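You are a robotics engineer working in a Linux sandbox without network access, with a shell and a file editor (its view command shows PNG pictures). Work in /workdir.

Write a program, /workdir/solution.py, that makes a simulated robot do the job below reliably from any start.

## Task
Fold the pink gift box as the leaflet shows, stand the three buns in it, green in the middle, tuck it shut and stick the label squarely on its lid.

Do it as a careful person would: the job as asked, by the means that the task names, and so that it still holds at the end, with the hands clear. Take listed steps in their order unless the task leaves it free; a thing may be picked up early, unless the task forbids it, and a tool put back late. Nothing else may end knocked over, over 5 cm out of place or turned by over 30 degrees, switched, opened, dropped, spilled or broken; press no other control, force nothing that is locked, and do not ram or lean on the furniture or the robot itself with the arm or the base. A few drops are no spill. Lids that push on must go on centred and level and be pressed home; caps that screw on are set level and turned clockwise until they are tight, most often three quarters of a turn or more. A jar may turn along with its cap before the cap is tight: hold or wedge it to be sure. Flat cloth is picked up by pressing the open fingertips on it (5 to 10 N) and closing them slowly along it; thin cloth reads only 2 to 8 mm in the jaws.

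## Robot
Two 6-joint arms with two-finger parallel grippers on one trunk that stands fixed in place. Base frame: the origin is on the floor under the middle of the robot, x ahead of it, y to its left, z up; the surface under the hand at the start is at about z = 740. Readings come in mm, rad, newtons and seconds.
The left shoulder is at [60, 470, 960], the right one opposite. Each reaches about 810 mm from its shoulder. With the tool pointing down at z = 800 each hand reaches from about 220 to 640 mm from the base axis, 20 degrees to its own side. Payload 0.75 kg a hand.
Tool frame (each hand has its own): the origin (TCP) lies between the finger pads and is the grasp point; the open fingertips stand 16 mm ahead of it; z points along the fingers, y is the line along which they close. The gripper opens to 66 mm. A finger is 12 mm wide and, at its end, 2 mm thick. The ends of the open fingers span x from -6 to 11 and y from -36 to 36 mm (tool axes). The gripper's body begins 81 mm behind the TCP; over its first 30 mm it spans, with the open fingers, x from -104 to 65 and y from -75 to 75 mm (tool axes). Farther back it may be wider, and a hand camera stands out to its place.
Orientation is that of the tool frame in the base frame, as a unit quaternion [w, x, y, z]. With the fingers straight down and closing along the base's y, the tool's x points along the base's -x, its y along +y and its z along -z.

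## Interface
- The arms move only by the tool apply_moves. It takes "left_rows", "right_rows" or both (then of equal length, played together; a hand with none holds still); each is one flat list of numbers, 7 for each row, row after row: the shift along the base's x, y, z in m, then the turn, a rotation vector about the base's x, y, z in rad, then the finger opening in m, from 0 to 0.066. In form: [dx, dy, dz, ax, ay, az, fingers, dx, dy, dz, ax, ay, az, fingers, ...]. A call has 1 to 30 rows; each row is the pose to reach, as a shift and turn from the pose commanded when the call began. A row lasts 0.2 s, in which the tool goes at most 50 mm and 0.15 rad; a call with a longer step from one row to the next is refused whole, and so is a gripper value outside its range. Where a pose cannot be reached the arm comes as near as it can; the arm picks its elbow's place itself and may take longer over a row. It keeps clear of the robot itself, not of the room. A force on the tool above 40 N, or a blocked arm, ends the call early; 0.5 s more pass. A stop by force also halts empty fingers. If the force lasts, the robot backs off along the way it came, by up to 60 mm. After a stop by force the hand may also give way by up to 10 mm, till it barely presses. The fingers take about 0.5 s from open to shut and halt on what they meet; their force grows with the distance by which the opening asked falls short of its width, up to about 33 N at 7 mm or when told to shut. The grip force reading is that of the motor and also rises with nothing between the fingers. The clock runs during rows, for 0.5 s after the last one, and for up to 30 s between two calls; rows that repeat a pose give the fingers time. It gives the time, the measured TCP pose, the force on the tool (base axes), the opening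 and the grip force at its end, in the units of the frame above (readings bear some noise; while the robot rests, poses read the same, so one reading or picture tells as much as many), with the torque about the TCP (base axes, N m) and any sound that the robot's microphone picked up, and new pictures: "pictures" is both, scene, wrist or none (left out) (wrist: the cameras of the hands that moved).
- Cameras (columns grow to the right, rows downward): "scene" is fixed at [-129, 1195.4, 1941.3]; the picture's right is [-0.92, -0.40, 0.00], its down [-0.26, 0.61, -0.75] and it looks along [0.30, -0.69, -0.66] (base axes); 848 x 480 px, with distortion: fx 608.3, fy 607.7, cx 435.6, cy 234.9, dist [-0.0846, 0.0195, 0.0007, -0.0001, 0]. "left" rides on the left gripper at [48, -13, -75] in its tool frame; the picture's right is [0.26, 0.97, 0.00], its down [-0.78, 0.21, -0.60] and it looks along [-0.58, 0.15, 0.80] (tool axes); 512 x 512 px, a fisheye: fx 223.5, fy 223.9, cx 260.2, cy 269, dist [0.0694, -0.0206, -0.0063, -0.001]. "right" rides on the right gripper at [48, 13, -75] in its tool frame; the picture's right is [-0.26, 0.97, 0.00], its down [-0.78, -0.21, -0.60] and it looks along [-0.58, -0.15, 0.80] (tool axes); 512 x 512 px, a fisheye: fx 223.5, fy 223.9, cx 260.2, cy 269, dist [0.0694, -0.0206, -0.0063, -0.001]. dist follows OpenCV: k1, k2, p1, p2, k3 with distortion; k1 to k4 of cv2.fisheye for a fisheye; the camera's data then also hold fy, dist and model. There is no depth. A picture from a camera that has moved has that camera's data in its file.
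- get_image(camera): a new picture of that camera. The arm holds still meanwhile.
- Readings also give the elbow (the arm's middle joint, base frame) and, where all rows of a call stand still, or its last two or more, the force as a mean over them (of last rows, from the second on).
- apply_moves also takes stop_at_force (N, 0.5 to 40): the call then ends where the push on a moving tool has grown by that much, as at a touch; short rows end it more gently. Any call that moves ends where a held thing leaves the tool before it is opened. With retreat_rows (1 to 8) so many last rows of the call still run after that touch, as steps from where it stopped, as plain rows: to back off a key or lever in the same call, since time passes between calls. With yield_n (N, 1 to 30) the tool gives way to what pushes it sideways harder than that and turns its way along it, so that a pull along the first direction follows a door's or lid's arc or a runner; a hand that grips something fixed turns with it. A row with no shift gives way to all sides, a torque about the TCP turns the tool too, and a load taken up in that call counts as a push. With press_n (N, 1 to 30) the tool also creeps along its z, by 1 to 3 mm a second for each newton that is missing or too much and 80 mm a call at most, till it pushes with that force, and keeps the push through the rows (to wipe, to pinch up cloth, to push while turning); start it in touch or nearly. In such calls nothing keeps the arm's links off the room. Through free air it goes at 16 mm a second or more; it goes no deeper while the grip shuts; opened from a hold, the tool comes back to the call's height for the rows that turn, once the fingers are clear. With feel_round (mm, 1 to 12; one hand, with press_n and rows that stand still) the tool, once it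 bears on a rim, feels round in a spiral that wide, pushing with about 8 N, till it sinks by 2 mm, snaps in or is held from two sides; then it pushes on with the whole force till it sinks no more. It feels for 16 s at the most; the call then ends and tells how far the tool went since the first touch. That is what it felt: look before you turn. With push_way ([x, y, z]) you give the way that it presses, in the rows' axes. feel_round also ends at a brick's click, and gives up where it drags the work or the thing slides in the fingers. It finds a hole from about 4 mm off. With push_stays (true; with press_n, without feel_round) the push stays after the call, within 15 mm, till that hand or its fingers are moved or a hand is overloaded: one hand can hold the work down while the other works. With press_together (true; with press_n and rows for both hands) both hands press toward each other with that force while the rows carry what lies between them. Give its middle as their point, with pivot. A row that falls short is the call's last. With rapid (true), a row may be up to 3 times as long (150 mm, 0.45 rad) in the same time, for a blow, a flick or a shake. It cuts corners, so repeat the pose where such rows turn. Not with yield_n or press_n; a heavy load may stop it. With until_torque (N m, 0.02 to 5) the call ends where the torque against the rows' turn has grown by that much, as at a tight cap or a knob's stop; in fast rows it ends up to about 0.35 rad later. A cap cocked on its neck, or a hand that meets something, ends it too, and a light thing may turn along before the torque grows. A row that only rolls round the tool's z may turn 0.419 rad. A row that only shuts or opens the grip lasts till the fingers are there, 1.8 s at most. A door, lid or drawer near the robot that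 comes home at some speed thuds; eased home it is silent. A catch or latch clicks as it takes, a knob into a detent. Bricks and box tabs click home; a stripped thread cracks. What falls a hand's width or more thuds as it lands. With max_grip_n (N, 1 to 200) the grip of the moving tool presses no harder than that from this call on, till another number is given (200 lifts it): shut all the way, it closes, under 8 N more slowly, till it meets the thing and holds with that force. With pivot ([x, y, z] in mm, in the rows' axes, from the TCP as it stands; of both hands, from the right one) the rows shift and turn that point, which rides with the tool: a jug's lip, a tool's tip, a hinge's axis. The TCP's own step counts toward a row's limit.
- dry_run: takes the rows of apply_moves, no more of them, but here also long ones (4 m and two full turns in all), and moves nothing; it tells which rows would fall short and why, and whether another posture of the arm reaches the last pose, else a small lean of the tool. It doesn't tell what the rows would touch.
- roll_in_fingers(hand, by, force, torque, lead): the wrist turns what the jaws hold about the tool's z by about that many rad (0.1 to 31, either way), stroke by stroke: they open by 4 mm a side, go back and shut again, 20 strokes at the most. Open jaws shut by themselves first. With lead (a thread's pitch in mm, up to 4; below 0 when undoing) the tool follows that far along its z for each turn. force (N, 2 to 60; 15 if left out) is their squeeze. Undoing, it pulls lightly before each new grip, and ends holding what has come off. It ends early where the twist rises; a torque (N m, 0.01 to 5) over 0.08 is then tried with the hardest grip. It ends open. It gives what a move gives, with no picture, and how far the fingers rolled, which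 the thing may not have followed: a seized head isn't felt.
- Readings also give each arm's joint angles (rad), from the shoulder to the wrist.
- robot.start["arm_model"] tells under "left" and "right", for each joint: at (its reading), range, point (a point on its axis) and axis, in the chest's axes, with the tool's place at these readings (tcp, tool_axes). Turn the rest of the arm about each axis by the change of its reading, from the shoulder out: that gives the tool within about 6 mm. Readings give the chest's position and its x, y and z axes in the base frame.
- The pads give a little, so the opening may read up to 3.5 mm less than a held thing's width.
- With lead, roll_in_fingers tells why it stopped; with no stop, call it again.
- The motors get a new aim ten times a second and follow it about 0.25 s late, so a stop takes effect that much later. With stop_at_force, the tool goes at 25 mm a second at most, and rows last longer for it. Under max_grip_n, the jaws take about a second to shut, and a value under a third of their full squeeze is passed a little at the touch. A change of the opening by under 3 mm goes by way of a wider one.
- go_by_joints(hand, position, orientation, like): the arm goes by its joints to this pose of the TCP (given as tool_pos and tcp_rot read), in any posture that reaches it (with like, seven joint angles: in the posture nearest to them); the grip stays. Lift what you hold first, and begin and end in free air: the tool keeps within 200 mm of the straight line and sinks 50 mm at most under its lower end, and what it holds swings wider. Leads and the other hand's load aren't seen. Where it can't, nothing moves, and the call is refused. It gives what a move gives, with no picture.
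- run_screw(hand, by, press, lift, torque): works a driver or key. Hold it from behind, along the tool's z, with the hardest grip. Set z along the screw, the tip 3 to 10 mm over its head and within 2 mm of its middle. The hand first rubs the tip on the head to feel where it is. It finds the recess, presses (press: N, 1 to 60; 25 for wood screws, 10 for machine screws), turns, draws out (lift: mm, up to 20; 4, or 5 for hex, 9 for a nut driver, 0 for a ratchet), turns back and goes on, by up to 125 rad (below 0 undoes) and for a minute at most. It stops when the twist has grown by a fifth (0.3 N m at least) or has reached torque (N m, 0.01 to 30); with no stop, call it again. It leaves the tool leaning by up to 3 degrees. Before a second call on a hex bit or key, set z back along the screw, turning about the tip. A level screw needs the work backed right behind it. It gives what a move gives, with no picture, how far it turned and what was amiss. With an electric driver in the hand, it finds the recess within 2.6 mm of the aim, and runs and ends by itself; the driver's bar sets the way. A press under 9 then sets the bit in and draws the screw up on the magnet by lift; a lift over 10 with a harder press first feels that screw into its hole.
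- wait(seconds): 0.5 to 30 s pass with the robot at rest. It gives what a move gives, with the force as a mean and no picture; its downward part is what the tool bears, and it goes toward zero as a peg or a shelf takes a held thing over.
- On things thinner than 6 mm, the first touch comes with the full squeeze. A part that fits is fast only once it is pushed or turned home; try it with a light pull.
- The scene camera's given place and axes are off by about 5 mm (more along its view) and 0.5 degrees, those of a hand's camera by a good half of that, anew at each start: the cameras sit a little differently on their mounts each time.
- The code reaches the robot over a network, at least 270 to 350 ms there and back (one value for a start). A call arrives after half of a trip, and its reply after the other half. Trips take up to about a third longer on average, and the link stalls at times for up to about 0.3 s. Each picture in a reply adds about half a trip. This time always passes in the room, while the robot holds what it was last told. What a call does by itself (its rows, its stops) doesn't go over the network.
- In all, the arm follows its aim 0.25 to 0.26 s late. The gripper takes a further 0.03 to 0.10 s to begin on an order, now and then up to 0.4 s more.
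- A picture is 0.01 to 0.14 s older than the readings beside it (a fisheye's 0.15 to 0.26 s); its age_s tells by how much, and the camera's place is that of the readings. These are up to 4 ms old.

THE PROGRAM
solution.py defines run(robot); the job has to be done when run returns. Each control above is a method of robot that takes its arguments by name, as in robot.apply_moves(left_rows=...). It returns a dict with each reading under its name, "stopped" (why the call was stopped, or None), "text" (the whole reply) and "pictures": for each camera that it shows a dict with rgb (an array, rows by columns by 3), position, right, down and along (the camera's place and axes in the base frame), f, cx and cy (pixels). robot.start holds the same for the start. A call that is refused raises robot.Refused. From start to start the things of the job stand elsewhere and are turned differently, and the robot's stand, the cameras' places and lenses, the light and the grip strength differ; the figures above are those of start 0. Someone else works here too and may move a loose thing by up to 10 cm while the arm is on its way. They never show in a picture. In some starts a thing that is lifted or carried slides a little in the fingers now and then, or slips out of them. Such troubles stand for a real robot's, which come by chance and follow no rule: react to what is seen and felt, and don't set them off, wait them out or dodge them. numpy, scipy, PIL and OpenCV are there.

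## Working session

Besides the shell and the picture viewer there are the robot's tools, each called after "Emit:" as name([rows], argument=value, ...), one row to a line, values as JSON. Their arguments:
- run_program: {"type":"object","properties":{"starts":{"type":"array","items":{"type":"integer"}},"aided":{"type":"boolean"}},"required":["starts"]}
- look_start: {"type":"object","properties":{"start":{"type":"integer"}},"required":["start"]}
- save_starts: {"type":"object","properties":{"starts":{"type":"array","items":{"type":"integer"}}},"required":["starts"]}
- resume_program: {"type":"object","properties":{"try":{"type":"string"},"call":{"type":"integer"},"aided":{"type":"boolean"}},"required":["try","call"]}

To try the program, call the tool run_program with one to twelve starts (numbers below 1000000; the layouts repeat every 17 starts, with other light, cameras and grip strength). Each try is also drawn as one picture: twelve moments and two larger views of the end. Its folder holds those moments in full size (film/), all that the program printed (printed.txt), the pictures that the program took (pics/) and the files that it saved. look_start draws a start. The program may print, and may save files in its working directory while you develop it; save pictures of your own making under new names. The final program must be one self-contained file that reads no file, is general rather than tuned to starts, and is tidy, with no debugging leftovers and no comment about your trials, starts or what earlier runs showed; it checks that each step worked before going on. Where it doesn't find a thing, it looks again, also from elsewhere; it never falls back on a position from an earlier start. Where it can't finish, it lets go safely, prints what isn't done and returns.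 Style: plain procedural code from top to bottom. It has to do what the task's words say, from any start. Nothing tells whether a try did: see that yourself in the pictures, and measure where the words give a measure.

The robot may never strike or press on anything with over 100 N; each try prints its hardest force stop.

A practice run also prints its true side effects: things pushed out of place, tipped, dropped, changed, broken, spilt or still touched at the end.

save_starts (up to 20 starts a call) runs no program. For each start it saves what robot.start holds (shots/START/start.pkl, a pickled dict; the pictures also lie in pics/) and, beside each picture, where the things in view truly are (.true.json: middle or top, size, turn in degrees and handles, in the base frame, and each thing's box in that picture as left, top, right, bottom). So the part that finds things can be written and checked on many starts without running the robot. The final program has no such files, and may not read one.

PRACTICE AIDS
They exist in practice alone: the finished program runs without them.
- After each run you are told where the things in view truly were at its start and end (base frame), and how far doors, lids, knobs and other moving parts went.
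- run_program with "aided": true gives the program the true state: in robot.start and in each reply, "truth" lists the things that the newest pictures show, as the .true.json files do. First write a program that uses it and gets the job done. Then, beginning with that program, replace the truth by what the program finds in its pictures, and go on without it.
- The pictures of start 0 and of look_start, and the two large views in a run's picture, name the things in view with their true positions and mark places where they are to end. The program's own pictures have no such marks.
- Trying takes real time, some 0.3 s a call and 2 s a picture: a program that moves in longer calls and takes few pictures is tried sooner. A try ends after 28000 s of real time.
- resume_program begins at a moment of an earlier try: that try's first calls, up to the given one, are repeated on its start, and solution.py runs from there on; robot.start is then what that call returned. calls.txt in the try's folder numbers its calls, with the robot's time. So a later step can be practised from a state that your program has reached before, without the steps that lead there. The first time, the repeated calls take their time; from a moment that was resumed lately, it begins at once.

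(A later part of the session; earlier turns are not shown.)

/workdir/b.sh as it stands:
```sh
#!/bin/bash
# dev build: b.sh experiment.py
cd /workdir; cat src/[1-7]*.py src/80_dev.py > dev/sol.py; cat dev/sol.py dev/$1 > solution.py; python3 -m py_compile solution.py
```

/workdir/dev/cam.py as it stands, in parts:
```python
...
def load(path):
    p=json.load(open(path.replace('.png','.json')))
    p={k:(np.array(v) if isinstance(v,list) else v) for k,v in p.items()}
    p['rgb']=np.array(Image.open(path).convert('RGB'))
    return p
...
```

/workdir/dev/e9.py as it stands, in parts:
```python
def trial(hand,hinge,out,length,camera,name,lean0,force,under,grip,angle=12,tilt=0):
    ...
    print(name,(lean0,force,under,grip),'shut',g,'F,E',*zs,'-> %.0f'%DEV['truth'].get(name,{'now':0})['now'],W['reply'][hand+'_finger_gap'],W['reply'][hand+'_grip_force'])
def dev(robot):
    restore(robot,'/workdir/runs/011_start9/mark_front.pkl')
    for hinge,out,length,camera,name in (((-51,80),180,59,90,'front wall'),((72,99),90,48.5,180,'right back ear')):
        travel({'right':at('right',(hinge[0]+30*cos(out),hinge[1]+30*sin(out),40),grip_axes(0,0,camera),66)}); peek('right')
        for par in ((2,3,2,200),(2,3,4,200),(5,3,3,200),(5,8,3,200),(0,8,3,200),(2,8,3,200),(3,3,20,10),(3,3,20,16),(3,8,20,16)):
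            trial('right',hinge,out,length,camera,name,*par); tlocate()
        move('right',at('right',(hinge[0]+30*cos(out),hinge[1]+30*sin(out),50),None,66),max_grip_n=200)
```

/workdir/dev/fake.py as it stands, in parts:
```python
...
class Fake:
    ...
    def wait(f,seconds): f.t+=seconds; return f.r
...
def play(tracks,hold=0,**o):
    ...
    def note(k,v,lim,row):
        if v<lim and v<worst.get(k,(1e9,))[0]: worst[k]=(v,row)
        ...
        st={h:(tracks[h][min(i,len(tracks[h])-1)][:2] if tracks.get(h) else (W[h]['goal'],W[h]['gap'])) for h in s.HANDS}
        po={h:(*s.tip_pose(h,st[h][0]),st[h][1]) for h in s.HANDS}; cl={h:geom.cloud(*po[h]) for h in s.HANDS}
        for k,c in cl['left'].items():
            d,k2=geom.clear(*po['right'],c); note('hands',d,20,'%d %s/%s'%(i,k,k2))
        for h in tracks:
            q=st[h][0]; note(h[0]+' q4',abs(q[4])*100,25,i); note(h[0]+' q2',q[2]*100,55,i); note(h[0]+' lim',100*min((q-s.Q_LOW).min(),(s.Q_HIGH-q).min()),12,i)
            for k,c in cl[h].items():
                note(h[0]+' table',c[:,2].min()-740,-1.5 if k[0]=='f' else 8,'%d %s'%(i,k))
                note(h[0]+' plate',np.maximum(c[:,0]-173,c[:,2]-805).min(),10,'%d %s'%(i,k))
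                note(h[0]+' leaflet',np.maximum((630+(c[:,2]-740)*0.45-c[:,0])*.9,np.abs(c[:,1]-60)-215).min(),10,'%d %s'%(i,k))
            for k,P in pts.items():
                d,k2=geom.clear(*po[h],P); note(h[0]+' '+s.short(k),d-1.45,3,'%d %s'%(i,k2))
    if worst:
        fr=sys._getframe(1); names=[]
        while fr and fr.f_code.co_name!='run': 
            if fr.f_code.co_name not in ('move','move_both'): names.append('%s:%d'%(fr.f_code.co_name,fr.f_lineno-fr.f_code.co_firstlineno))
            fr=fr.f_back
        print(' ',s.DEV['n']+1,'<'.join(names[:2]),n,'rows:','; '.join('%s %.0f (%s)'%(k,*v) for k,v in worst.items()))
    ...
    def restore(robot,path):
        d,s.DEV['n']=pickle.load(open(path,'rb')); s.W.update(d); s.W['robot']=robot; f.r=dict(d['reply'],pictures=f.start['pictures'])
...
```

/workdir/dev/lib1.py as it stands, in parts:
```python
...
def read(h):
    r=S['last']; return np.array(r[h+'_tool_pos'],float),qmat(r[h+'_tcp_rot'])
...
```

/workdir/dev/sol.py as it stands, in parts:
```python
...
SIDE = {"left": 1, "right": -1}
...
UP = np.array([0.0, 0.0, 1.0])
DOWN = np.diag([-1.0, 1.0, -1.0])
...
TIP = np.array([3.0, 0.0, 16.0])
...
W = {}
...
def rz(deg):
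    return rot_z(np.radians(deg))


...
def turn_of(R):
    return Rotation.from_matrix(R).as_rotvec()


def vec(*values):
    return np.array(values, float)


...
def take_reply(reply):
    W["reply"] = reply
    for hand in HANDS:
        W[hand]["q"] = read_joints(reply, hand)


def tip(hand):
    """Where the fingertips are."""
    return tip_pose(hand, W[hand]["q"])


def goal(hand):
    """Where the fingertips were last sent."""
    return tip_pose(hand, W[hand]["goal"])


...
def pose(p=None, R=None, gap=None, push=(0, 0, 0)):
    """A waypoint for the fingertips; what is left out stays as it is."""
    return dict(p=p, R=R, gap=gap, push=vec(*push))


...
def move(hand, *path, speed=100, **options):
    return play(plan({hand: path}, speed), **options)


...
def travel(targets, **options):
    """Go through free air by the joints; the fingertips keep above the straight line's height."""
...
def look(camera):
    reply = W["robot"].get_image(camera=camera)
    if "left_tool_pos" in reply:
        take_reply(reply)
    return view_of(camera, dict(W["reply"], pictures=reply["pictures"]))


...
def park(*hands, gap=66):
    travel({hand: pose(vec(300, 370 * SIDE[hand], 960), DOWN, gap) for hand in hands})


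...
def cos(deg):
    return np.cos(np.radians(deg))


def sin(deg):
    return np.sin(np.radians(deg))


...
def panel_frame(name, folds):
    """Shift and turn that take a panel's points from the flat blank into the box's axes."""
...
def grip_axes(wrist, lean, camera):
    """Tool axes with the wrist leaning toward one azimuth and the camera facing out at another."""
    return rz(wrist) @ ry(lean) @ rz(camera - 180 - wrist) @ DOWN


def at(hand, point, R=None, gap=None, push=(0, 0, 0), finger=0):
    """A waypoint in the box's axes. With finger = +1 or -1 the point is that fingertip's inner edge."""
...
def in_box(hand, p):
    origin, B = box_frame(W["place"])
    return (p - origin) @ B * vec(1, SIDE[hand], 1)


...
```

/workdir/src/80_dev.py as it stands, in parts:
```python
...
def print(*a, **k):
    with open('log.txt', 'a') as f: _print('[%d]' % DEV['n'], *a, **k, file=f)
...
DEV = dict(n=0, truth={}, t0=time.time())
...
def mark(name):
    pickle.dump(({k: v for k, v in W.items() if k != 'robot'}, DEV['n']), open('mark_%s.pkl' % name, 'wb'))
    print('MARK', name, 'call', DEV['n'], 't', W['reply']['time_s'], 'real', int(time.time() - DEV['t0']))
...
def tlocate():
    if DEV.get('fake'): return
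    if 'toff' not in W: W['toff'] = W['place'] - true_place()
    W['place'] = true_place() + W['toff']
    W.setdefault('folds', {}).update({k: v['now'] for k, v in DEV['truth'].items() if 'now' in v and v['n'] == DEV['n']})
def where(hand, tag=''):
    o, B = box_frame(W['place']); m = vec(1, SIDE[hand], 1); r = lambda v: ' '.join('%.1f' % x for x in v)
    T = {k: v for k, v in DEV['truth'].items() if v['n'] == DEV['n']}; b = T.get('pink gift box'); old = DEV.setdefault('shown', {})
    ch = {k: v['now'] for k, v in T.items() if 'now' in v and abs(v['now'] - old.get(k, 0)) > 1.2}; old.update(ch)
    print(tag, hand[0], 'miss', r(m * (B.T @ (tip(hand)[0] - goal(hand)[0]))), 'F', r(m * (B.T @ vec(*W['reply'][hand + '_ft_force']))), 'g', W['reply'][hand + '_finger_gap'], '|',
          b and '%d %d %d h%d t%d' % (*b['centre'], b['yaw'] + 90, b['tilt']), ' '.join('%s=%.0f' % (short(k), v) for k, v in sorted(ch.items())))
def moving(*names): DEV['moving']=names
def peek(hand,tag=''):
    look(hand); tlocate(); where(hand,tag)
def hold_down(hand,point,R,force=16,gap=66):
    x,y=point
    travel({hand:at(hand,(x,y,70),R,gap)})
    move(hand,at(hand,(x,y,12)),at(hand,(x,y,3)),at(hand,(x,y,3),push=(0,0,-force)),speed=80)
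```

Emit:
resume_program(try="011_start9", call=48, aided=true)

```text
start 9: the program ran to its end; ended at 127 s after 12 calls; force stops 0; side effects: gift box is still touched; picture: runs/012_start9/film.png
truly, at the start (base frame, mm): pink gift box middle [351.0, 5.0, 741.0], turned -90.0 degrees; purple cased bun middle [291.0, 362.0, 759.0], turned -103.0 degrees; green cased bun middle [383.0, 335.0, 759.0], turned -61.0 degrees; purple cased bun middle [547.0, 235.0, 759.0], turned 18.0 degrees; order label middle [438.0, -392.0, 815.0], turned -74.0 degrees; pink gift box right outer wall middle [351.0, -127.0, 741.0], turned to -0.0 degrees (shut 90.0, open 0.0); pink gift box right front ear middle [272.0, -117.0, 741.0], turned to -0.0 degrees (shut 90.0, open 0.0); pink gift box right wall top middle [351.0, -160.0, 741.0], turned to -0.0 degrees (shut 90.0, open 0.0); pink gift box right back ear middle [430.0, -117.0, 741.0], turned to 0.0 degrees (shut 90.0, open 0.0); pink gift box front wall middle [271.0, 5.0, 741.0], turned to 0.0 degrees (shut 90.0, open 0.0); pink gift box right inner wall middle [351.0, -191.0, 741.0], turned to -0.0 degrees (shut 90.0, open 0.0); pink gift box back wall middle [432.0, 5.0, 741.0], turned to -0.0 degrees (shut 90.0, open 0.0); pink gift box right lid wing middle [511.0, -108.0, 741.0], turned to 0.0 degrees (shut 90.0, open 0.0); pink gift box lid middle [510.0, 5.0, 741.0], turned to -0.0 degrees (shut 90.0, open 0.0); pink gift box left inner wall middle [351.0, 202.0, 741.0], turned to -0.0 degrees (shut 90.0, open 0.0); pink gift box left outer wall middle [351.0, 138.0, 741.0], turned to -0.0 degrees (shut 90.0, open 0.0)
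truly, at the end (base frame, mm): pink gift box middle [353.0, 4.0, 741.0], turned -89.0 degrees; purple cased bun middle [291.0, 362.0, 759.0], turned -103.0 degrees; green cased bun middle [383.0, 335.0, 759.0], turned -61.0 degrees; purple cased bun middle [547.0, 235.0, 759.0], turned 18.0 degrees; order label middle [438.0, -392.0, 815.0], turned -74.0 degrees; pink gift box left outer wall middle [352.0, 136.0, 742.0], turned to 0.1 degrees (shut 90.0, open 0.0); pink gift box right front ear middle [275.0, -119.0, 742.0], turned to 0.0 degrees (shut 90.0, open 0.0); pink gift box front wall middle [273.0, 3.0, 742.0], turned to 0.0 degrees (shut 90.0, open 0.0); pink gift box left wall top middle [351.0, 169.0, 742.0], turned to -0.0 degrees (shut 90.0, open 0.0); pink gift box left back ear middle [431.0, 127.0, 742.0], turned to 0.0 degrees (shut 90.0, open 0.0); pink gift box left front ear middle [273.0, 126.0, 742.0], turned to 0.1 degrees (shut 90.0, open 0.0); pink gift box right outer wall middle [354.0, -129.0, 742.0], turned to 0.1 degrees (shut 90.0, open 0.0); pink gift box left inner wall middle [351.0, 200.0, 742.0], turned to -0.0 degrees (shut 90.0, open 0.0); pink gift box back wall middle [434.0, 5.0, 742.0], turned to 0.0 degrees (shut 90.0, open 0.0); pink gift box right wall top middle [355.0, -161.0, 742.0], turned to 0.0 degrees (shut 90.0, open 0.0); pink gift box right inner wall middle [355.0, -190.0, 752.0], turned to 22.3 degrees (shut 90.0, open 0.0)
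truly, parts that move: pink gift box right outer wall turns from 90 (shut) to 0 (open) degrees: -0 at the start, -0.2 to 0.1 on the way, 0.1 at the end; pink gift box right front ear turns from 90 (shut) to 0 (open) degrees: -0 at the start, -0 to -0 on the way, 0 at the end; pink gift box right wall top turns from 90 (shut) to 0 (open) degrees: -0 at the start, -0 to 4.7 on the way, 0 at the end; pink gift box right back ear turns from 90 (shut) to 0 (open) degrees: 0 at the start, 0 to 0.2 on the way, 0 at the end; pink gift box front wall turns from 90 (shut) to 0 (open) degrees: 0 at the start, 0 to 0.8 on the way, 0 at the end; pink gift box right inner wall turns from 90 (shut) to 0 (open) degrees: -0 at the start, -0 to 51.6 on the way, 22.3 at the end; pink gift box back wall turns from 90 (shut) to 0 (open) degrees: -0 at the start, -0 to -0 on the way, 0 at the end; pink gift box right lid wing turns from 90 (shut) to 0 (open) degrees: 0 at the start, 0 to 0 on the way, 0 at the end
Traceback (most recent call last):
  File "solution.py", line 688, in run
    try: dev(Spy(robot))
         ~~~^^^^^^^^^^^^
  File "solution.py", line 739, in dev
    trial('right',hinge,out,length,camera,name,*par); tlocate()
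    ~~~~~^^^^^^^^^^^^^^^^^^^^^^^^^^^^^^^^^^^^^^^^^^^
  File "solution.py", line 729, in trial
    move(hand,P(lean0,wide,10),P(lean0,wide,5),P(lean0,wide),P(lean0,wide,force=force),max_grip_n=200)
    ~~~~^^^^^^^^^^^^^^^^^^^^^^^^^^^^^^^^^^^^^^^^^^^^^^^^^^^^^^^^^^^^^^^^^^^^^^^^^^^^^^^^^^^^^^^^^^^^^^
  File "solution.py", line 278, in move
    return play(plan({hand: path}, speed), **options)
  File "solution.py", line 241, in play
    raise Trouble("the arm stopped: %s" % (reply["stopped"] or reply[short[0]]))
<run_path>.Trouble: the arm stopped: row 7 (row 7: the arm would meet the robot's body; short by 5.0 mm and 0.017 rad)
```

```bash
cd /workdir && cat $(ls -d runs/* | tail -1)/log.txt
```

```text
[50]  r miss 0.0 -0.9 0.3 F 1.9 -4.3 -1.9 g 65.5 | 353 4 741 h1 t0 RIW=22
[53] front wall (2, 3, 2, 200) shut (56.3, 0.1) F,E [-110.3   81.     0.5] [-54.1  80.9   2.3] -> 0 56.0 0.1
[56] front wall (2, 3, 4, 200) shut (55.2, 0.9) F,E [-109.6   79.8    0.3] [-54.4  79.5   2.1] -> 0 54.2 0.1
[59] front wall (5, 3, 3, 200) shut (56.4, 2.6) F,E [-115.2   79.7   -0.4] [-59.   79.    4.1] -> 0 54.7 0.0
[60] apply_moves {'right hand out of reach, approached as far as the arm can': "row 7 (row 7: the arm would meet the robot's body; short by 5.0 mm and 0.017 rad)"}
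[60] Traceback (most recent call last):
  File "solution.py", line 688, in run
    try: dev(Spy(robot))
         ~~~^^^^^^^^^^^^
  File "solution.py", line 739, in dev
    trial('right',hinge,out,length,camera,name,*par); tlocate()
    ~~~~~^^^^^^^^^^^^^^^^^^^^^^^^^^^^^^^^^^^^^^^^^^^
  File "solution.py", line 729, in trial
    move(hand,P(lean0,wide,10),P(lean0,wide,5),P(lean0,wide),P(lean0,wide,force=force),max_grip_n=200)
    ~~~~^^^^^^^^^^^^^^^^^^^^^^^^^^^^^^^^^^^^^^^^^^^^^^^^^^^^^^^^^^^^^^^^^^^^^^^^^^^^^^^^^^^^^^^^^^^^^^
  File "solution.py", line 278, in move
    return play(plan({hand: path}, speed), **options)
  File "solution.py", line 241, in play
    raise Trouble("the arm stopped: %s" % (reply["stopped"] or reply[short[0]]))
<run_path>.Trouble: the arm stopped: row 7 (row 7: the arm would meet the robot's body; short by 5.0 mm and 0.017 rad)

[60] real 91
```

```bash
cd /workdir && python3 - <<'EOF'
s=open('dev/e9.py').read()
i=s.index('def dev(robot)')
s=s[:i]+'''
def probe(hand,a,b,R,gap=66):
    p0,R0=W[hand]['command']; rows=[]
    pts=[vec(*a)+(0,0,100)]+list(np.linspace(a,b,21))
    for p in pts: rows+=np.r_[(p-R@TIP-p0)/1000,turn_of(R@R0.T),gap/1000].tolist()
    r=W['robot'].r.dry_run(**{hand+'_rows':rows}); DEV['n']+=1; print(a,b,r['text'][:230])
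def dev(robot):
    restore(robot,'/workdir/runs/011_start9/mark_front.pkl')
    if not DEV.get('fake'):
        probe('right',(120,-150,840),(120,-150,800),DOWN)
        probe('right',(240,-150,780),(240,-150,700),rz(90)@DOWN)
        probe('right',(240,-150,780),(160,-150,780),DOWN,0)
        probe('right',(350,-70,760),(350,10,760),rz(90)@DOWN)
    for hinge,out,length,camera,name in (((72,99),90,48.5,180,'right back ear'),((-51,80),180,59,90,'front wall')):
        travel({'right':at('right',(hinge[0]+30*cos(out),hinge[1]+30*sin(out),40),grip_axes(0,0,camera),66)}); peek('right')
        for par in ((0.5,10,3,200),(1,10,3,200),(1.5,10,3,200),(2,10,3,200),(1.5,10,1.5,200),(1,10,20,8),(1.5,10,20,8),(1.5,10,20,5),(2,10,20,10)):
            trial('right',hinge,out,length,camera,name,*par); tlocate()
        move('right',at('right',(hinge[0]+30*cos(out),hinge[1]+30*sin(out),50),None,66),max_grip_n=200)
'''
s=s.replace("'F,E'","'E,F'")
open('dev/e9.py','w').write(s)
EOF
./b.sh e9.py && python3 dev/fake.py | tail -1
```

```text
fake ok 108 calls 110 s [349.6   7.8   1.1]
```

Emit:
resume_program(try="011_start9", call=48, aided=true)

```text
start 9: the program ran to its end; ended at 222 s after 64 calls; force stops 0; side effects: gift box is still touched; picture: runs/013_start9/film.png
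truly, at the start (base frame, mm): pink gift box middle [351.0, 5.0, 741.0], turned -90.0 degrees; purple cased bun middle [291.0, 362.0, 759.0], turned -103.0 degrees; green cased bun middle [383.0, 335.0, 759.0], turned -61.0 degrees; purple cased bun middle [547.0, 235.0, 759.0], turned 18.0 degrees; order label middle [438.0, -392.0, 815.0], turned -74.0 degrees; pink gift box right outer wall middle [351.0, -127.0, 741.0], turned to -0.0 degrees (shut 90.0, open 0.0); pink gift box right front ear middle [272.0, -117.0, 741.0], turned to -0.0 degrees (shut 90.0, open 0.0); pink gift box right wall top middle [351.0, -160.0, 741.0], turned to -0.0 degrees (shut 90.0, open 0.0); pink gift box right back ear middle [430.0, -117.0, 741.0], turned to 0.0 degrees (shut 90.0, open 0.0); pink gift box front wall middle [271.0, 5.0, 741.0], turned to 0.0 degrees (shut 90.0, open 0.0); pink gift box right inner wall middle [351.0, -191.0, 741.0], turned to -0.0 degrees (shut 90.0, open 0.0); pink gift box back wall middle [432.0, 5.0, 741.0], turned to -0.0 degrees (shut 90.0, open 0.0); pink gift box right lid wing middle [511.0, -108.0, 741.0], turned to 0.0 degrees (shut 90.0, open 0.0); pink gift box lid middle [510.0, 5.0, 741.0], turned to -0.0 degrees (shut 90.0, open 0.0); pink gift box left inner wall middle [351.0, 202.0, 741.0], turned to -0.0 degrees (shut 90.0, open 0.0); pink gift box left outer wall middle [351.0, 138.0, 741.0], turned to -0.0 degrees (shut 90.0, open 0.0)
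truly, at the end (base frame, mm): pink gift box middle [354.0, 4.0, 741.0], turned -89.0 degrees; purple cased bun middle [291.0, 362.0, 759.0], turned -103.0 degrees; green cased bun middle [383.0, 335.0, 759.0], turned -61.0 degrees; purple cased bun middle [547.0, 235.0, 759.0], turned 18.0 degrees; order label middle [438.0, -392.0, 815.0], turned -74.0 degrees; pink gift box left outer wall middle [352.0, 136.0, 742.0], turned to 0.1 degrees (shut 90.0, open 0.0); pink gift box right front ear middle [278.0, -120.0, 742.0], turned to 0.4 degrees (shut 90.0, open 0.0); pink gift box left wall top middle [352.0, 169.0, 742.0], turned to -0.0 degrees (shut 90.0, open 0.0); pink gift box left back ear middle [431.0, 128.0, 742.0], turned to 0.1 degrees (shut 90.0, open 0.0); pink gift box left front ear middle [273.0, 125.0, 742.0], turned to 0.1 degrees (shut 90.0, open 0.0); pink gift box front wall middle [274.0, 2.0, 742.0], turned to 0.1 degrees (shut 90.0, open 0.0); pink gift box left inner wall middle [351.0, 200.0, 742.0], turned to -0.0 degrees (shut 90.0, open 0.0); pink gift box right outer wall middle [357.0, -129.0, 742.0], turned to 0.6 degrees (shut 90.0, open 0.0); pink gift box back wall middle [435.0, 5.0, 742.0], turned to 0.2 degrees (shut 90.0, open 0.0); pink gift box right wall top middle [357.0, -161.0, 742.0], turned to -0.0 degrees (shut 90.0, open 0.0); pink gift box right inner wall middle [358.0, -190.0, 753.0], turned to 22.0 degrees (shut 90.0, open 0.0)
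truly, parts that move: pink gift box right outer wall turns from 90 (shut) to 0 (open) degrees: -0 at the start, -0 to 0.8 on the way, 0.6 at the end; pink gift box right front ear turns from 90 (shut) to 0 (open) degrees: -0 at the start, -0 to 0.4 on the way, 0.4 at the end; pink gift box right wall top turns from 90 (shut) to 0 (open) degrees: -0 at the start, -0.1 to -0 on the way, -0 at the end; pink gift box right back ear turns from 90 (shut) to 0 (open) degrees: 0 at the start, 0 to 14 on the way, 0.4 at the end; pink gift box front wall turns from 90 (shut) to 0 (open) degrees: 0 at the start, 0 to 13.9 on the way, 0.1 at the end; pink gift box right inner wall turns from 90 (shut) to 0 (open) degrees: -0 at the start, -0 to 22.3 on the way, 22 at the end; pink gift box back wall turns from 90 (shut) to 0 (open) degrees: -0 at the start, -0 to 0.2 on the way, 0.2 at the end; pink gift box right lid wing turns from 90 (shut) to 0 (open) degrees: 0 at the start, 0 to 0 on the way, 0 at the end
```

```bash
cd /workdir && cat $(ls -d runs/* | tail -1)/log.txt
```

```text
[49] (120, -150, 840) (120, -150, 800) right hand would fall short: row 6, 7, 8, 9, 10, 11, 12, 13, 14, 15, 16, 17, 18, 19, 20, 21, 22 (row 6: the arm would meet the robot's body; short by 5.0 mm and 0.0 rad; no clear posture reaches the last pose from here)
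[50] (240, -150, 780) (240, -150, 700) right hand would fall short: row 11, 12, 13, 14, 15, 16, 17, 18, 19, 20, 21, 22 (row 11: the arm would meet the robot's body; short by 4.0 mm and 0.0 rad; no clear posture reaches the last pose from here; it does with the tool tur
[51] (240, -150, 780) (160, -150, 780) right hand would fall short: row 14, 15, 16, 17, 18, 19, 20, 21, 22 (row 14: the arm would meet the robot's body; short by 4.0 mm and 0.0 rad; no clear posture reaches the last pose from here)
[52] (350, -70, 760) (350, 10, 760) every row is in reach
[54]  r miss 0.5 0.1 0.4 F 3.8 -4.2 -1.5 g 65.5 | 353 4 741 h1 t0 RIW=22
[57] right back ear (0.5, 10, 3, 200) shut (45.3, 0.1) E,F [ 72.  147.6   1.1] [ 72.1 102.3   1.4] -> 0 44.5 0.1
[60] right back ear (1, 10, 3, 200) shut (45.3, 0.0) E,F [ 71.4 148.    0.8] [ 71.6 102.7   1.4] -> 0 44.8 0.1
[63] right back ear (1.5, 10, 3, 200) shut (44.8, 0.1) E,F [ 71.8 147.7   0.7] [ 72.  102.9   1.6] -> 0 44.4 0.0
[66] right back ear (2, 10, 3, 200) shut (45.6, 0.0) E,F [ 70.6 147.6   0.4] [ 70.8 102.    1.6] -> 0 44.8 0.1
[69] right back ear (1.5, 10, 1.5, 200) shut (46.6, 0.1) E,F [ 70.9 148.6   0.2] [ 70.9 102.    1.1] -> 0 46.3 0.0
[72] right back ear (1, 10, 20, 8) shut (47.9, 5.4) E,F [ 70.9 147.4   0.7] [71.  99.5  1.5] -> 1 30.6 0.2
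[75] right back ear (1.5, 10, 20, 8) shut (45.9, 9.0) E,F [ 71.3 147.3   0.5] [ 71.4 101.4   1.6] -> 14 45.6 8.1
[78] right back ear (1.5, 10, 20, 5) shut (44.7, 6.8) E,F [ 70.9 146.9   0.7] [ 71.2 102.2   1.7] -> 0 42.0 0.1
[81] right back ear (2, 10, 20, 10) shut (46.2, 9.1) E,F [ 70.6 146.9   0.1] [ 70.7 100.7   1.6] -> 14 45.8 7.9
[84]  r miss 0.3 0.4 -0.4 F 2.3 -4.2 -1.2 g 66.0 | 354 4 741 h1 t0 
[87] front wall (0.5, 10, 3, 200) shut (56.3, 0.8) E,F [-109.5   81.8    1.3] [-53.2  81.6   1.8] -> 0 55.4 0.2
[90] front wall (1, 10, 3, 200) shut (56.3, 1.5) E,F [-109.6   81.1    0.9] [-53.3  80.8   2. ] -> 0 55.5 0.1
[93] front wall (1.5, 10, 3, 200) shut (56.1, 0.0) E,F [-109.6   81.     0.3] [-53.5  80.9   1.7] -> 0 55.3 0.0
[96] front wall (2, 10, 3, 200) shut (55.8, 0.0) E,F [-109.8   80.5    0. ] [-54.1  80.1   2.1] -> 0 55.4 0.1
[99] front wall (1.5, 10, 1.5, 200) shut (56.8, 0.0) E,F [-110.2   80.8    0.4] [-53.5  80.7   1.9] -> 0 56.5 0.1
[102] front wall (1, 10, 20, 8) shut (56.8, 8.9) E,F [-108.7   81.5    0.7] [-51.9  81.1   1.8] -> 1 41.4 0.2
[105] front wall (1.5, 10, 20, 8) shut (56.6, 6.7) E,F [-108.    81.3    0.2] [-51.4  80.9   1.7] -> 14 56.4 6.5
[108] front wall (1.5, 10, 20, 5) shut (55.5, 6.1) E,F [-107.5   80.8    0.4] [-52.1  80.4   2. ] -> 0 39.4 0.4
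[111] front wall (2, 10, 20, 10) shut (56.5, 8.3) E,F [-109.    79.7   -0.4] [-52.6  79.3   1.6] -> 14 56.1 9.2
[112] real 118
```

```bash
cd /workdir
python3 - <<'EOF'
s=open('dev/fake.py').read()
s=s.replace("np.maximum(c[:,0]-173,c[:,2]-805).min(),10","np.maximum(c[:,0]-185,c[:,2]-838).min(),12")
open('dev/fake.py','w').write(s)
EOF
cat > dev/e9.py <<'EOF'
def trial(hand,hinge,out,length,camera,name,lean0,force,side,grip,angle=12):
    inner=-1 if (grip_axes(0,0,camera)[:,1]@vec(cos(out),sin(out),0))>0 else 1
    o=vec(cos(out),sin(out),0); H=vec(*hinge,0); gap=length
    E=lambda lean,d,z,down=0,side=0: at(hand,H+o*(length+d)+UP*z,grip_axes(out,lean,camera),gap,-UP*down-o*side,-inner)
    F=lambda lean,side: dict(at(hand,H+UP*2.4,grip_axes(out,lean,camera),gap,-UP*force-o*side,inner),gap=gap-20)
    move(hand,E(6,6,10),E(6,6,3),E(6,5,0),E(6,0,0,1,side),E(6,0,0,3,side),E(lean0,0,0,force,side),max_grip_n=200,speed=40)
    p,R=tip(hand); zs=[(in_box(hand,p+f*inner*gap/2*R[:,1]*SIDE[hand])-H)@np.c_[o,UP] for f in (-1,1)]
    W[hand]['gap']=gap-20
    move(hand,F(lean0,side),F(lean0,side),F(lean0,side),F(lean0-1,side),F(lean0-2,side),F(-3,0),F(-angle,0),max_grip_n=grip)
    print(name,(lean0,force,side,grip),'E,F',*zs,'-> %.0f'%DEV['truth'].get(name,{'now':0})['now'],W['reply'][hand+'_finger_gap'],W['reply'][hand+'_grip_force'])
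def dev(robot):
    restore(robot,'/workdir/runs/011_start9/mark_front.pkl')
    for hinge,out,length,camera,name in (((72,99),90,48.7,180,'right back ear'),((-51,80),180,59,90,'front wall')):
        travel({'right':at('right',(hinge[0]+30*cos(out),hinge[1]+30*sin(out),40),grip_axes(0,0,camera),66)}); peek('right')
        for par in ((2,12,5,9),(1,12,5,9),(3,12,5,9),(2,12,8,9),(2,12,3,9),(2,12,5,12),(3,16,5,12),(1,16,5,12),(2,16,5,8)):
            try: trial('right',hinge,out,length,camera,name,*par)
            except Trouble as e: print(e)
            tlocate()
        move('right',at('right',(hinge[0]+30*cos(out),hinge[1]+30*sin(out),50),None,66),max_grip_n=200)
EOF
./b.sh e9.py && python3 dev/fake.py | tail -3
```

```text
  89 trial:8<dev:5 9 rows: r plate 4 (0 rail); hands 18 (8 cam/cam)
  90 dev:8 4 rows: hands 19 (0 cam/cam)
fake ok 90 calls 118 s [349.6   7.8   1.1]
```

Emit:
resume_program(try="011_start9", call=48, aided=true)

```text
start 9: the program ran to its end; ended at 233 s after 41 calls; force stops 1, the hardest at 40 N; side effects: gift box is still touched; picture: runs/014_start9/film.png
truly, at the start (base frame, mm): pink gift box middle [351.0, 5.0, 741.0], turned -90.0 degrees; purple cased bun middle [291.0, 362.0, 759.0], turned -103.0 degrees; green cased bun middle [383.0, 335.0, 759.0], turned -61.0 degrees; purple cased bun middle [547.0, 235.0, 759.0], turned 18.0 degrees; order label middle [438.0, -392.0, 815.0], turned -74.0 degrees; pink gift box right outer wall middle [351.0, -127.0, 741.0], turned to -0.0 degrees (shut 90.0, open 0.0); pink gift box right front ear middle [272.0, -117.0, 741.0], turned to -0.0 degrees (shut 90.0, open 0.0); pink gift box right wall top middle [351.0, -160.0, 741.0], turned to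 -0.0 degrees (shut 90.0, open 0.0); pink gift box right back ear middle [430.0, -117.0, 741.0], turned to 0.0 degrees (shut 90.0, open 0.0); pink gift box front wall middle [271.0, 5.0, 741.0], turned to 0.0 degrees (shut 90.0, open 0.0); pink gift box right inner wall middle [351.0, -191.0, 741.0], turned to -0.0 degrees (shut 90.0, open 0.0); pink gift box back wall middle [432.0, 5.0, 741.0], turned to -0.0 degrees (shut 90.0, open 0.0); pink gift box right lid wing middle [511.0, -108.0, 741.0], turned to 0.0 degrees (shut 90.0, open 0.0); pink gift box lid middle [510.0, 5.0, 741.0], turned to -0.0 degrees (shut 90.0, open 0.0); pink gift box left inner wall middle [351.0, 202.0, 741.0], turned to -0.0 degrees (shut 90.0, open 0.0); pink gift box left outer wall middle [351.0, 138.0, 741.0], turned to -0.0 degrees (shut 90.0, open 0.0)
truly, at the end (base frame, mm): pink gift box middle [376.0, 16.0, 741.0], turned -78.0 degrees; purple cased bun middle [291.0, 362.0, 759.0], turned -103.0 degrees; green cased bun middle [383.0, 335.0, 759.0], turned -61.0 degrees; purple cased bun middle [547.0, 235.0, 759.0], turned 18.0 degrees; order label middle [438.0, -392.0, 815.0], turned -74.0 degrees; pink gift box left outer wall middle [348.0, 145.0, 742.0], turned to 0.1 degrees (shut 90.0, open 0.0); pink gift box left wall top middle [341.0, 177.0, 742.0], turned to -0.1 degrees (shut 90.0, open 0.0); pink gift box right front ear middle [325.0, -120.0, 742.0], turned to 0.5 degrees (shut 90.0, open 0.0); pink gift box left front ear middle [273.0, 119.0, 742.0], turned to 0.1 degrees (shut 90.0, open 0.0); pink gift box left back ear middle [427.0, 152.0, 742.0], turned to 0.1 degrees (shut 90.0, open 0.0); pink gift box front wall middle [298.0, -1.0, 742.0],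 turned to 0.1 degrees (shut 90.0, open 0.0); pink gift box back wall middle [455.0, 33.0, 742.0], turned to 0.0 degrees (shut 90.0, open 0.0); pink gift box left inner wall middle [334.0, 208.0, 742.0], turned to -0.0 degrees (shut 90.0, open 0.0); pink gift box right outer wall middle [404.0, -114.0, 742.0], turned to 0.2 degrees (shut 90.0, open 0.0); pink gift box right wall top middle [411.0, -145.0, 742.0], turned to -0.0 degrees (shut 90.0, open 0.0); pink gift box right inner wall middle [417.0, -174.0, 752.0], turned to 21.5 degrees (shut 90.0, open 0.0)
truly, parts that move: pink gift box right outer wall turns from 90 (shut) to 0 (open) degrees: -0 at the start, -0 to 0.9 on the way, 0.2 at the end; pink gift box right front ear turns from 90 (shut) to 0 (open) degrees: -0 at the start, -0 to 0.5 on the way, 0.5 at the end; pink gift box right wall top turns from 90 (shut) to 0 (open) degrees: -0 at the start, -0.1 to -0 on the way, -0 at the end; pink gift box right back ear turns from 90 (shut) to 0 (open) degrees: 0 at the start, 0 to 16.8 on the way, 2.7 at the end; pink gift box front wall turns from 90 (shut) to 0 (open) degrees: 0 at the start, 0 to 14.9 on the way, 0.1 at the end; pink gift box right inner wall turns from 90 (shut) to 0 (open) degrees: -0 at the start, -0 to 22.3 on the way, 21.5 at the end; pink gift box back wall turns from 90 (shut) to 0 (open) degrees: -0 at the start, -0 to 0.1 on the way, 0 at the end; pink gift box right lid wing turns from 90 (shut) to 0 (open) degrees: 0 at the start, 0 to 0.3 on the way, 0.3 at the end
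```

```bash
cd /workdir && cat $(ls -d runs/* | tail -1)/log.txt | cut -c1-150
```

```text
[50]  r miss -0.3 0.3 0.3 F 1.5 -2.2 -1.2 g 65.5 | 353 4 741 h1 t0 RIW=22
[52] right back ear (2, 12, 5, 9) E,F [47.3 -0.3] [-1.4  1.7] -> 16 49.1 7.6
[54] right back ear (1, 12, 5, 9) E,F [46.1  0.2] [-2.6  1.3] -> 16 49.4 8.1
[56] right back ear (3, 12, 5, 9) E,F [46.9 -1. ] [-1.7  1.7] -> 16 49.0 7.8
[58] right back ear (2, 12, 8, 9) E,F [45.3 -0.4] [-3.4  1.6] -> 16 49.9 8.0
[60] right back ear (2, 12, 3, 9) E,F [47.4 -0.3] [-1.3  1.4] -> 17 48.6 8.1
[62] right back ear (2, 12, 5, 12) E,F [46.2 -0.7] [-2.4  1.4] -> 17 48.6 10.1
[64] right back ear (3, 16, 5, 12) E,F [47.1 -1.1] [-1.6  1.4] -> 17 49.0 9.7
[66] right back ear (1, 16, 5, 12) E,F [47.   0.5] [-1.7  1.5] -> 16 49.1 9.4
[68] right back ear (2, 16, 5, 8) E,F [46.3 -0.3] [-2.3  1.5] -> 16 49.6 7.7
[71]  r miss 0.2 -0.0 -0.2 F 1.9 -4.9 -1.7 g 65.9 | 359 8 741 h3 t0 
[73] front wall (2, 12, 5, 9) E,F [56.   0.2] [-2.9  2. ] -> 15 58.9 8.7
[75] front wall (1, 12, 5, 9) E,F [54.1  1.2] [-4.9  2.1] -> 15 58.7 8.8
[77] front wall (3, 12, 5, 9) E,F [53.1 -0.4] [-5.8  2.6] -> 14 57.3 7.5
[79] front wall (2, 12, 8, 9) E,F [42.  -0.6] [-16.9   2. ] -> 2 50.3 1.7
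[81] front wall (2, 12, 3, 9) E,F [59.5 -0.1] [0.5 1.9] -> 15 58.9 8.0
[82] apply_moves {'stopped': 'stopped in row 2 (right hand): the force on the tool passed its limit at 40 N (the readings are from after the stop); th
[82] the arm stopped: stopped in row 2 (right hand): the force on the tool passed its limit at 40 N (the readings are from after the stop); the comman
[84] front wall (3, 16, 5, 12) E,F [42.8  2.4] [-16.    6.8] -> 0 38.7 0.1
[86] front wall (1, 16, 5, 12) E,F [42.   2.4] [-16.9   5. ] -> 0 39.0 0.6
[88] front wall (2, 16, 5, 8) E,F [42.7  2.5] [-16.2   6. ] -> 0 41.4 0.1
[89] real 130
```

```bash
cd /workdir && python3 - <<'EOF'
import json,glob,numpy as np,pickle
for s in range(17):
    T={}
    buns=set()
    for f in glob.glob(f'shots/{s}/pics/*.true.json'):
        for t in json.load(open(f))['things']:
            T[t['name']]=t
            if 'bun' in t['name']: buns.add((t['name'][0],int(t['centre'][0]),int(t['centre'][1])))
    b=T['pink gift box']; l=T.get('order label'); fd=T.get('label feeder')
    print(s,b['centre'][:2],b['yaw']+90,'label',l and (l['centre'][:2],l['yaw']),'fd',fd and (fd['centre'][:2],fd['yaw']),sorted(buns,key=lambda x:x[1]))
EOF
```

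```text
0 [342.0, -40.0] -23.0 label ([467.0, -349.0], -113.0) fd None [('p', 303, 330), ('g', 411, 261), ('p', 585, 212)]
1 [357.0, -48.0] 1.0 label ([495.0, -322.0], -100.0) fd None [('p', 260, 358), ('p', 426, 346), ('g', 447, 227)]
2 [359.0, -28.0] 32.0 label ([520.0, -346.0], -87.0) fd None [('p', 282, 341), ('g', 399, 339), ('p', 620, 261)]
3 [334.0, 21.0] -23.0 label ([417.0, -360.0], -84.0) fd None [('p', 291, 332), ('g', 414, 332), ('p', 573, 296)]
4 [341.0, 26.0] -33.0 label ([452.0, -350.0], -93.0) fd None [('p', 258, 278), ('g', 381, 345), ('p', 499, 321)]
5 [374.0, 48.0] -22.0 label ([368.0, -387.0], -87.0) fd None [('p', 246, 246), ('g', 367, 338), ('p', 580, 270)]
6 [339.0, 16.0] 10.0 label ([431.0, -343.0], -87.0) fd None [('p', 305, 371), ('g', 403, 310), ('p', 523, 255)]
7 [336.0, -39.0] 22.0 label ([320.0, -385.0], -100.0) fd None [('p', 241, 274), ('p', 488, 335), ('g', 509, 221)]
8 [335.0, -20.0] 32.0 label ([415.0, -384.0], -81.0) fd None [('p', 325, 218), ('g', 398, 338), ('p', 555, 278)]
9 [351.0, 5.0] 0.0 label ([438.0, -392.0], -74.0) fd None [('p', 291, 362), ('g', 383, 335), ('p', 547, 235)]
10 [363.0, 11.0] 32.0 label ([502.0, -403.0], -58.0) fd None [('p', 266, 315), ('g', 395, 295), ('p', 519, 283)]
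11 [353.0, -25.0] -26.0 label ([294.0, -323.0], -107.0) fd None [('p', 320, 222), ('p', 427, 380), ('g', 539, 208)]
12 [348.0, 46.0] -2.0 label ([466.0, -341.0], -102.0) fd None [('p', 249, 354), ('g', 384, 368), ('p', 484, 258)]
13 [329.0, -10.0] -1.0 label ([541.0, -348.0], -105.0) fd None [('p', 317, 340), ('g', 407, 286), ('p', 541, 355)]
14 [381.0, -13.0] 6.0 label ([528.0, -334.0], -82.0) fd None [('p', 249, 345), ('g', 286, 241), ('p', 504, 379)]
15 [316.0, 14.0] 35.0 label ([319.0, -397.0], -125.0) fd None [('p', 288, 375), ('g', 317, 277), ('p', 577, 263)]
16 [331.0, -31.0] 19.0 label ([357.0, -342.0], -115.0) fd None [('p', 354, 236), ('g', 393, 341), ('p', 631, 200)]
```

```bash
cd /workdir && python3 - <<'EOF'
s=open('dev/fake.py').read()
s=s.replace("                note(h[0]+' leaflet'","                note(h[0]+' feeder',np.maximum(np.maximum(c[:,1]+258,c[:,2]-816),260-c[:,0]).min(),8,'%d %s'%(i,k))\n                note(h[0]+' leaflet'")
open('dev/fake.py','w').write(s)
s=open('src/80_dev.py').read()
s=s[:s.index('def hold_down')]
s+='''def locate(hand, tag=''):
    if hand: look(hand)
    tlocate(); where(hand or 'right', tag)
'''
open('src/80_dev.py','w').write(s)
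EOF
cat > src/40_fold.py <<'EOF'


# ---------------------------------------------------------------- folding

def hold_down(hand, x, y, R, force=20, gap=66, above=70):
    """Press the card onto the table with the fingertips."""
    travel({hand: at(hand, (x, y, above), R, gap)})
    move(hand, at(hand, (x, y, 10)), at(hand, (x, y, 3)), at(hand, (x, y, 2.5), push=(0, 0, -force)))


def let_go(hand, rise=70):
    p, R = goal(hand)
    move(hand, pose(p), pose(p + 4 * UP), pose(p + rise * UP))


def pry(hand, hinge, out, length, camera, angle):
    """Lever a flat panel up: one fingertip stands on its crease, the other grips its edge."""
    way, hinge = vec(cos(out), sin(out), 0), vec(*hinge, 0)
    outer = 1 if grip_axes(0, 0, camera)[:, 1] @ way > 0 else -1

    def at_edge(lean, off, z, down=0, inward=0):
        return at(hand, hinge + way * (length + off) + UP * z, grip_axes(out, lean, camera), length,
                  -UP * down - way * inward, outer)

    def on_crease(lean, inward=0):
        return dict(at(hand, hinge + UP * 2.4, grip_axes(out, lean, camera), length,
                       -UP * 12 - way * inward, -outer), gap=length - 20)

    travel({hand: at_edge(5, 6, 40)})
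    move(hand, at_edge(5, 6, 8))
    move(hand, at_edge(5, 6, 3), at_edge(5, 5, 0), at_edge(5, 0, 0, 1, 3.5), at_edge(5, 0, 0, 3, 3.5),
         at_edge(2.2, 0, 0, 12, 3.5), speed=40)
    W[hand]["gap"] = length - 20
    reply = move(hand, *[on_crease(lean, 3.5) for lean in (2.2, 2.2, 2.2, 1.2, 0.2)],
                 *[on_crease(-lean) for lean in np.linspace(3, angle, int(angle / 5))], max_grip_n=9)
    where(hand, "pried")  # DEV
    W[hand]["gap"] = length + 4
    wide = min(length + 12, 66)
    move(hand, at(hand, hinge + UP * 4, grip_axes(out, -angle, camera), wide, finger=-outer),
         at(hand, hinge + UP * 45, grip_axes(out, 5 - angle, camera), wide, finger=-outer), max_grip_n=200)
    return reply[hand + "_finger_gap"] > length - 7


def on_panel(hand, name, folds, point, R=None, gap=None, push=(0, 0, 0), finger=0):
    """A waypoint that rides on a panel of the left half, mirrored for the right hand."""
    shift, P = panel_frame(name, folds)
    return at(hand, shift + P @ vec(*point), None if R is None else P @ R, gap, P @ vec(*push), finger)
EOF
cat > dev/e10.py <<'EOF'
def ear_pose(a,e,gap=0,back=0,psi=30,finger=0,F=0):
    R=rz(-psi)@grip_axes(90,90,180)
    return on_panel('right','left back ear',{'back wall':a,'left back ear':e},vec(74,122,1.45-(2 if finger else 0))-back*R[:,2],R,gap,(0,0,F),finger)
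def dev(robot):
    restore(robot,'/workdir/runs/006_start9/mark_cal.pkl'); tlocate(); W['folds']={}
    travel({'right':at('right',(30,180,100),DOWN,66)})
    hold_down('left',-10,70,grip_axes(105,40,105)); locate('right')
    pry('right',(70,99),90,48.7,180,33); locate('right'); mark('pry')
    moving('back','lid','flap')
    R=ear_pose(0,50)['R']; Rb=np.diag([1,-1,1])@rz(-W['place'][2])@R@np.diag([1,-1,1]); f=1 if Rb[2,1]<0 else -1
    U=lambda x,y,z:at('right',(x,y,z),Rb,40,finger=f)
    travel({'right':U(85,165,40)})
    move('right',U(85,158,10),U(85,156,4),U(78,142,4),speed=60); where('right','under')
    move('right',U(77,138,12),U(76,132,18),ear_pose(0,50,40,finger=f),speed=40); where('right','raised')
    move('right',ear_pose(0,50,6,finger=f),ear_pose(0,50,0),hold=2); locate('right','pinched'); mark('pinch')
    E=lambda a:np.interp(a,(0,45,90,120,150),(50,32,5,-15,-35))
    a0=0
    for a in (20,45,70,95):
        move('right',*[ear_pose(b,E(b)) for b in np.linspace(a0,a,5)[1:]]); where('right',a); a0=a
    look('scene'); locate('right'); mark('up')
EOF
./b.sh e10.py && python3 dev/fake.py | tail -20
```

```text
Traceback (most recent call last):
  File "/workdir/solution.py", line 735, in run
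    try: dev(Spy(robot))
         ~~~^^^^^^^^^^^^
  File "/workdir/solution.py", line 777, in dev
    pry('right',(70,99),90,48.7,180,33); locate('right'); mark('pry')
    ~~~^^^^^^^^^^^^^^^^^^^^^^^^^^^^^^^^
  File "/workdir/solution.py", line 685, in pry
    reply = move(hand, *[on_crease(lean, 3.5) for lean in (2.2, 2.2, 2.2, 1.2, 0.2)],
  File "/workdir/solution.py", line 278, in move
    return play(plan({hand: path}, speed), **options)
                ~~~~^^^^^^^^^^^^^^^^^^^^^
  File "/workdir/solution.py", line 270, in plan
    raise Trouble("the %s hand cannot reach %s" % (hand, np.round(p0 + (p - p0) * t)))
s.Trouble: the right hand cannot reach [ 418. -110.  756.]

fake ok 15 calls 13 s [347.6   8.8   0.4]
```

```bash
cd /workdir && cat >> src/40_fold.py <<'EOF'


def slide(hand, place, x, y, R, gap=66):
    """Drag the card to another place with the fingertips on its floor."""
    hold_down(hand, x, y, R, 10, gap)
    path = []
    for W["place"] in np.linspace(W["place"], place, 5)[1:]:
        path.append(at(hand, (x, y, 2.5), R, push=(0, 0, -10)))
    move(hand, *path, *[at(hand, (x, y, 2.5), push=(0, 0, -f)) for f in (8, 6, 4, 2, 0)],
         at(hand, (x, y, 5)), at(hand, (x, y, 70)), speed=60)
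EOF
python3 - <<'EOF'
s=open('dev/e10.py').read()
s=s.replace("    travel({'right':at('right',(30,180,100),DOWN,66)})\n","    park('left'); slide('right',vec(350,-14,0),0,40,grip_axes(120,0,180))\n    travel({'right':at('right',(30,180,100),DOWN,66)}); locate('right')\n")
open('dev/e10.py','w').write(s)
EOF
./b.sh e10.py && python3 dev/fake.py | tail -20
```

```text
  21 pry:18<dev:5 16 rows: r lim 6 (15)
  22 pry:23<dev:5 5 rows: r lim 7 (0)
  24 travel:30<dev:9 13 rows: r feeder -14 (12 rail)
  25 dev:10 6 rows: r feeder -26 (3 rail)
  26 dev:11 7 rows: r feeder -15 (0 rail)
  27 dev:12 2 rows: r feeder -4 (1 rail)
  29 dev:16 4 rows: r feeder -10 (3 rail)
  30 dev:16 8 rows: r feeder -14 (7 rail)
  31 dev:16 8 rows: r feeder -14 (1 rail)
  32 dev:16 8 rows: r feeder -13 (7 body)
fake ok 34 calls 49 s [350. -14.   0.]
```

```bash
cd /workdir && cat > dev/e10.py <<'EOF'
def ear_pose(a,e,gap=0,back=0,psi=38,finger=0,F=0):
    R=rz(-psi)@grip_axes(90,90,180)
    return on_panel('right','left back ear',{'back wall':a,'left back ear':e},vec(74,124,1.45-(2 if finger else 0))-back*R[:,2],R,gap,(0,0,F),finger)
def dev(robot):
    restore(robot,'/workdir/runs/006_start9/mark_cal.pkl'); tlocate(); W['folds']={}
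    park('left'); slide('right',vec(320,0,0),0,40,grip_axes(120,0,180))
    travel({'right':at('right',(30,180,100),DOWN,66)}); locate('right')
    hold_down('left',-5,60,grip_axes(95,40,95)); locate('right')
    pry('right',(70,99),90,48.7,180,33); locate('right'); mark('pry')
    moving('back','lid','flap')
    U=lambda x,y,z:at('right',(x,y,z),grip_axes(80,38,180),30,finger=1)
    travel({'right':U(78,158,40)})
    move('right',U(78,155,10),U(78,153,4.5),U(78,142,4.5),speed=60); where('right','under')
    move('right',U(78,139,13),U(77,132,22),ear_pose(0,62,30,finger=1),speed=40); where('right','raised')
    move('right',ear_pose(0,62,6,finger=1),ear_pose(0,62,0),hold=2); locate('right','pinched'); mark('pinch')
    E=lambda a:np.interp(a,(0,45,90,120,150),(62,35,10,-10,-30))
    a0=0
    for a in (20,45,70,95):
        move('right',*[ear_pose(b,E(b)) for b in np.linspace(a0,a,5)[1:]]); where('right',a); a0=a
    look('scene'); locate('right'); mark('up')
    let_go('left',15); move('left',at('left',(-5,195,15),grip_axes(90,15,90)))
    move('left',at('left',(-5,195,3)),at('left',(-5,195,2.5),push=(0,0,-20))); locate('left')
    for a in (120,135,150):
        move('right',*[ear_pose(b,E(b)) for b in np.linspace(a0,a,5)[1:]]); where('right',a); a0=a
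    take_reply(robot.wait(seconds=8)); look('scene'); locate('left')
    move('right',*[ear_pose(b,E(b)) for b in np.linspace(a0,90,7)[1:]],ear_pose(90,10,25)); where('right','open')
    move('right',ear_pose(90,10,25,60)); locate('right'); mark('back')
EOF
./b.sh e10.py && python3 dev/fake.py | tail -20
```

```text
  25 dev:9 5 rows: r feeder -16 (2 rail)
  26 dev:10 10 rows: r feeder -3 (0 rail)
  30 dev:15 8 rows: r feeder 3 (7 rail)
  31 dev:15 8 rows: r feeder 3 (1 rail)
  32 dev:15 8 rows: r feeder 5 (0 rail)
Traceback (most recent call last):
  File "/workdir/solution.py", line 745, in run
    try: dev(Spy(robot))
         ~~~^^^^^^^^^^^^
  File "/workdir/solution.py", line 803, in dev
    move('right',*[ear_pose(b,E(b)) for b in np.linspace(a0,a,5)[1:]]); where('right',a); a0=a
    ~~~~^^^^^^^^^^^^^^^^^^^^^^^^^^^^^^^^^^^^^^^^^^^^^^^^^^^^^^^^^^^^^^
  File "/workdir/solution.py", line 278, in move
    return play(plan({hand: path}, speed), **options)
                ~~~~^^^^^^^^^^^^^^^^^^^^^
  File "/workdir/solution.py", line 270, in plan
    raise Trouble("the %s hand cannot reach %s" % (hand, np.round(p0 + (p - p0) * t)))
s.Trouble: the right hand cannot reach [ 366. -124.  763.]

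fake ok 38 calls 58 s [320.   0.   0.]
```

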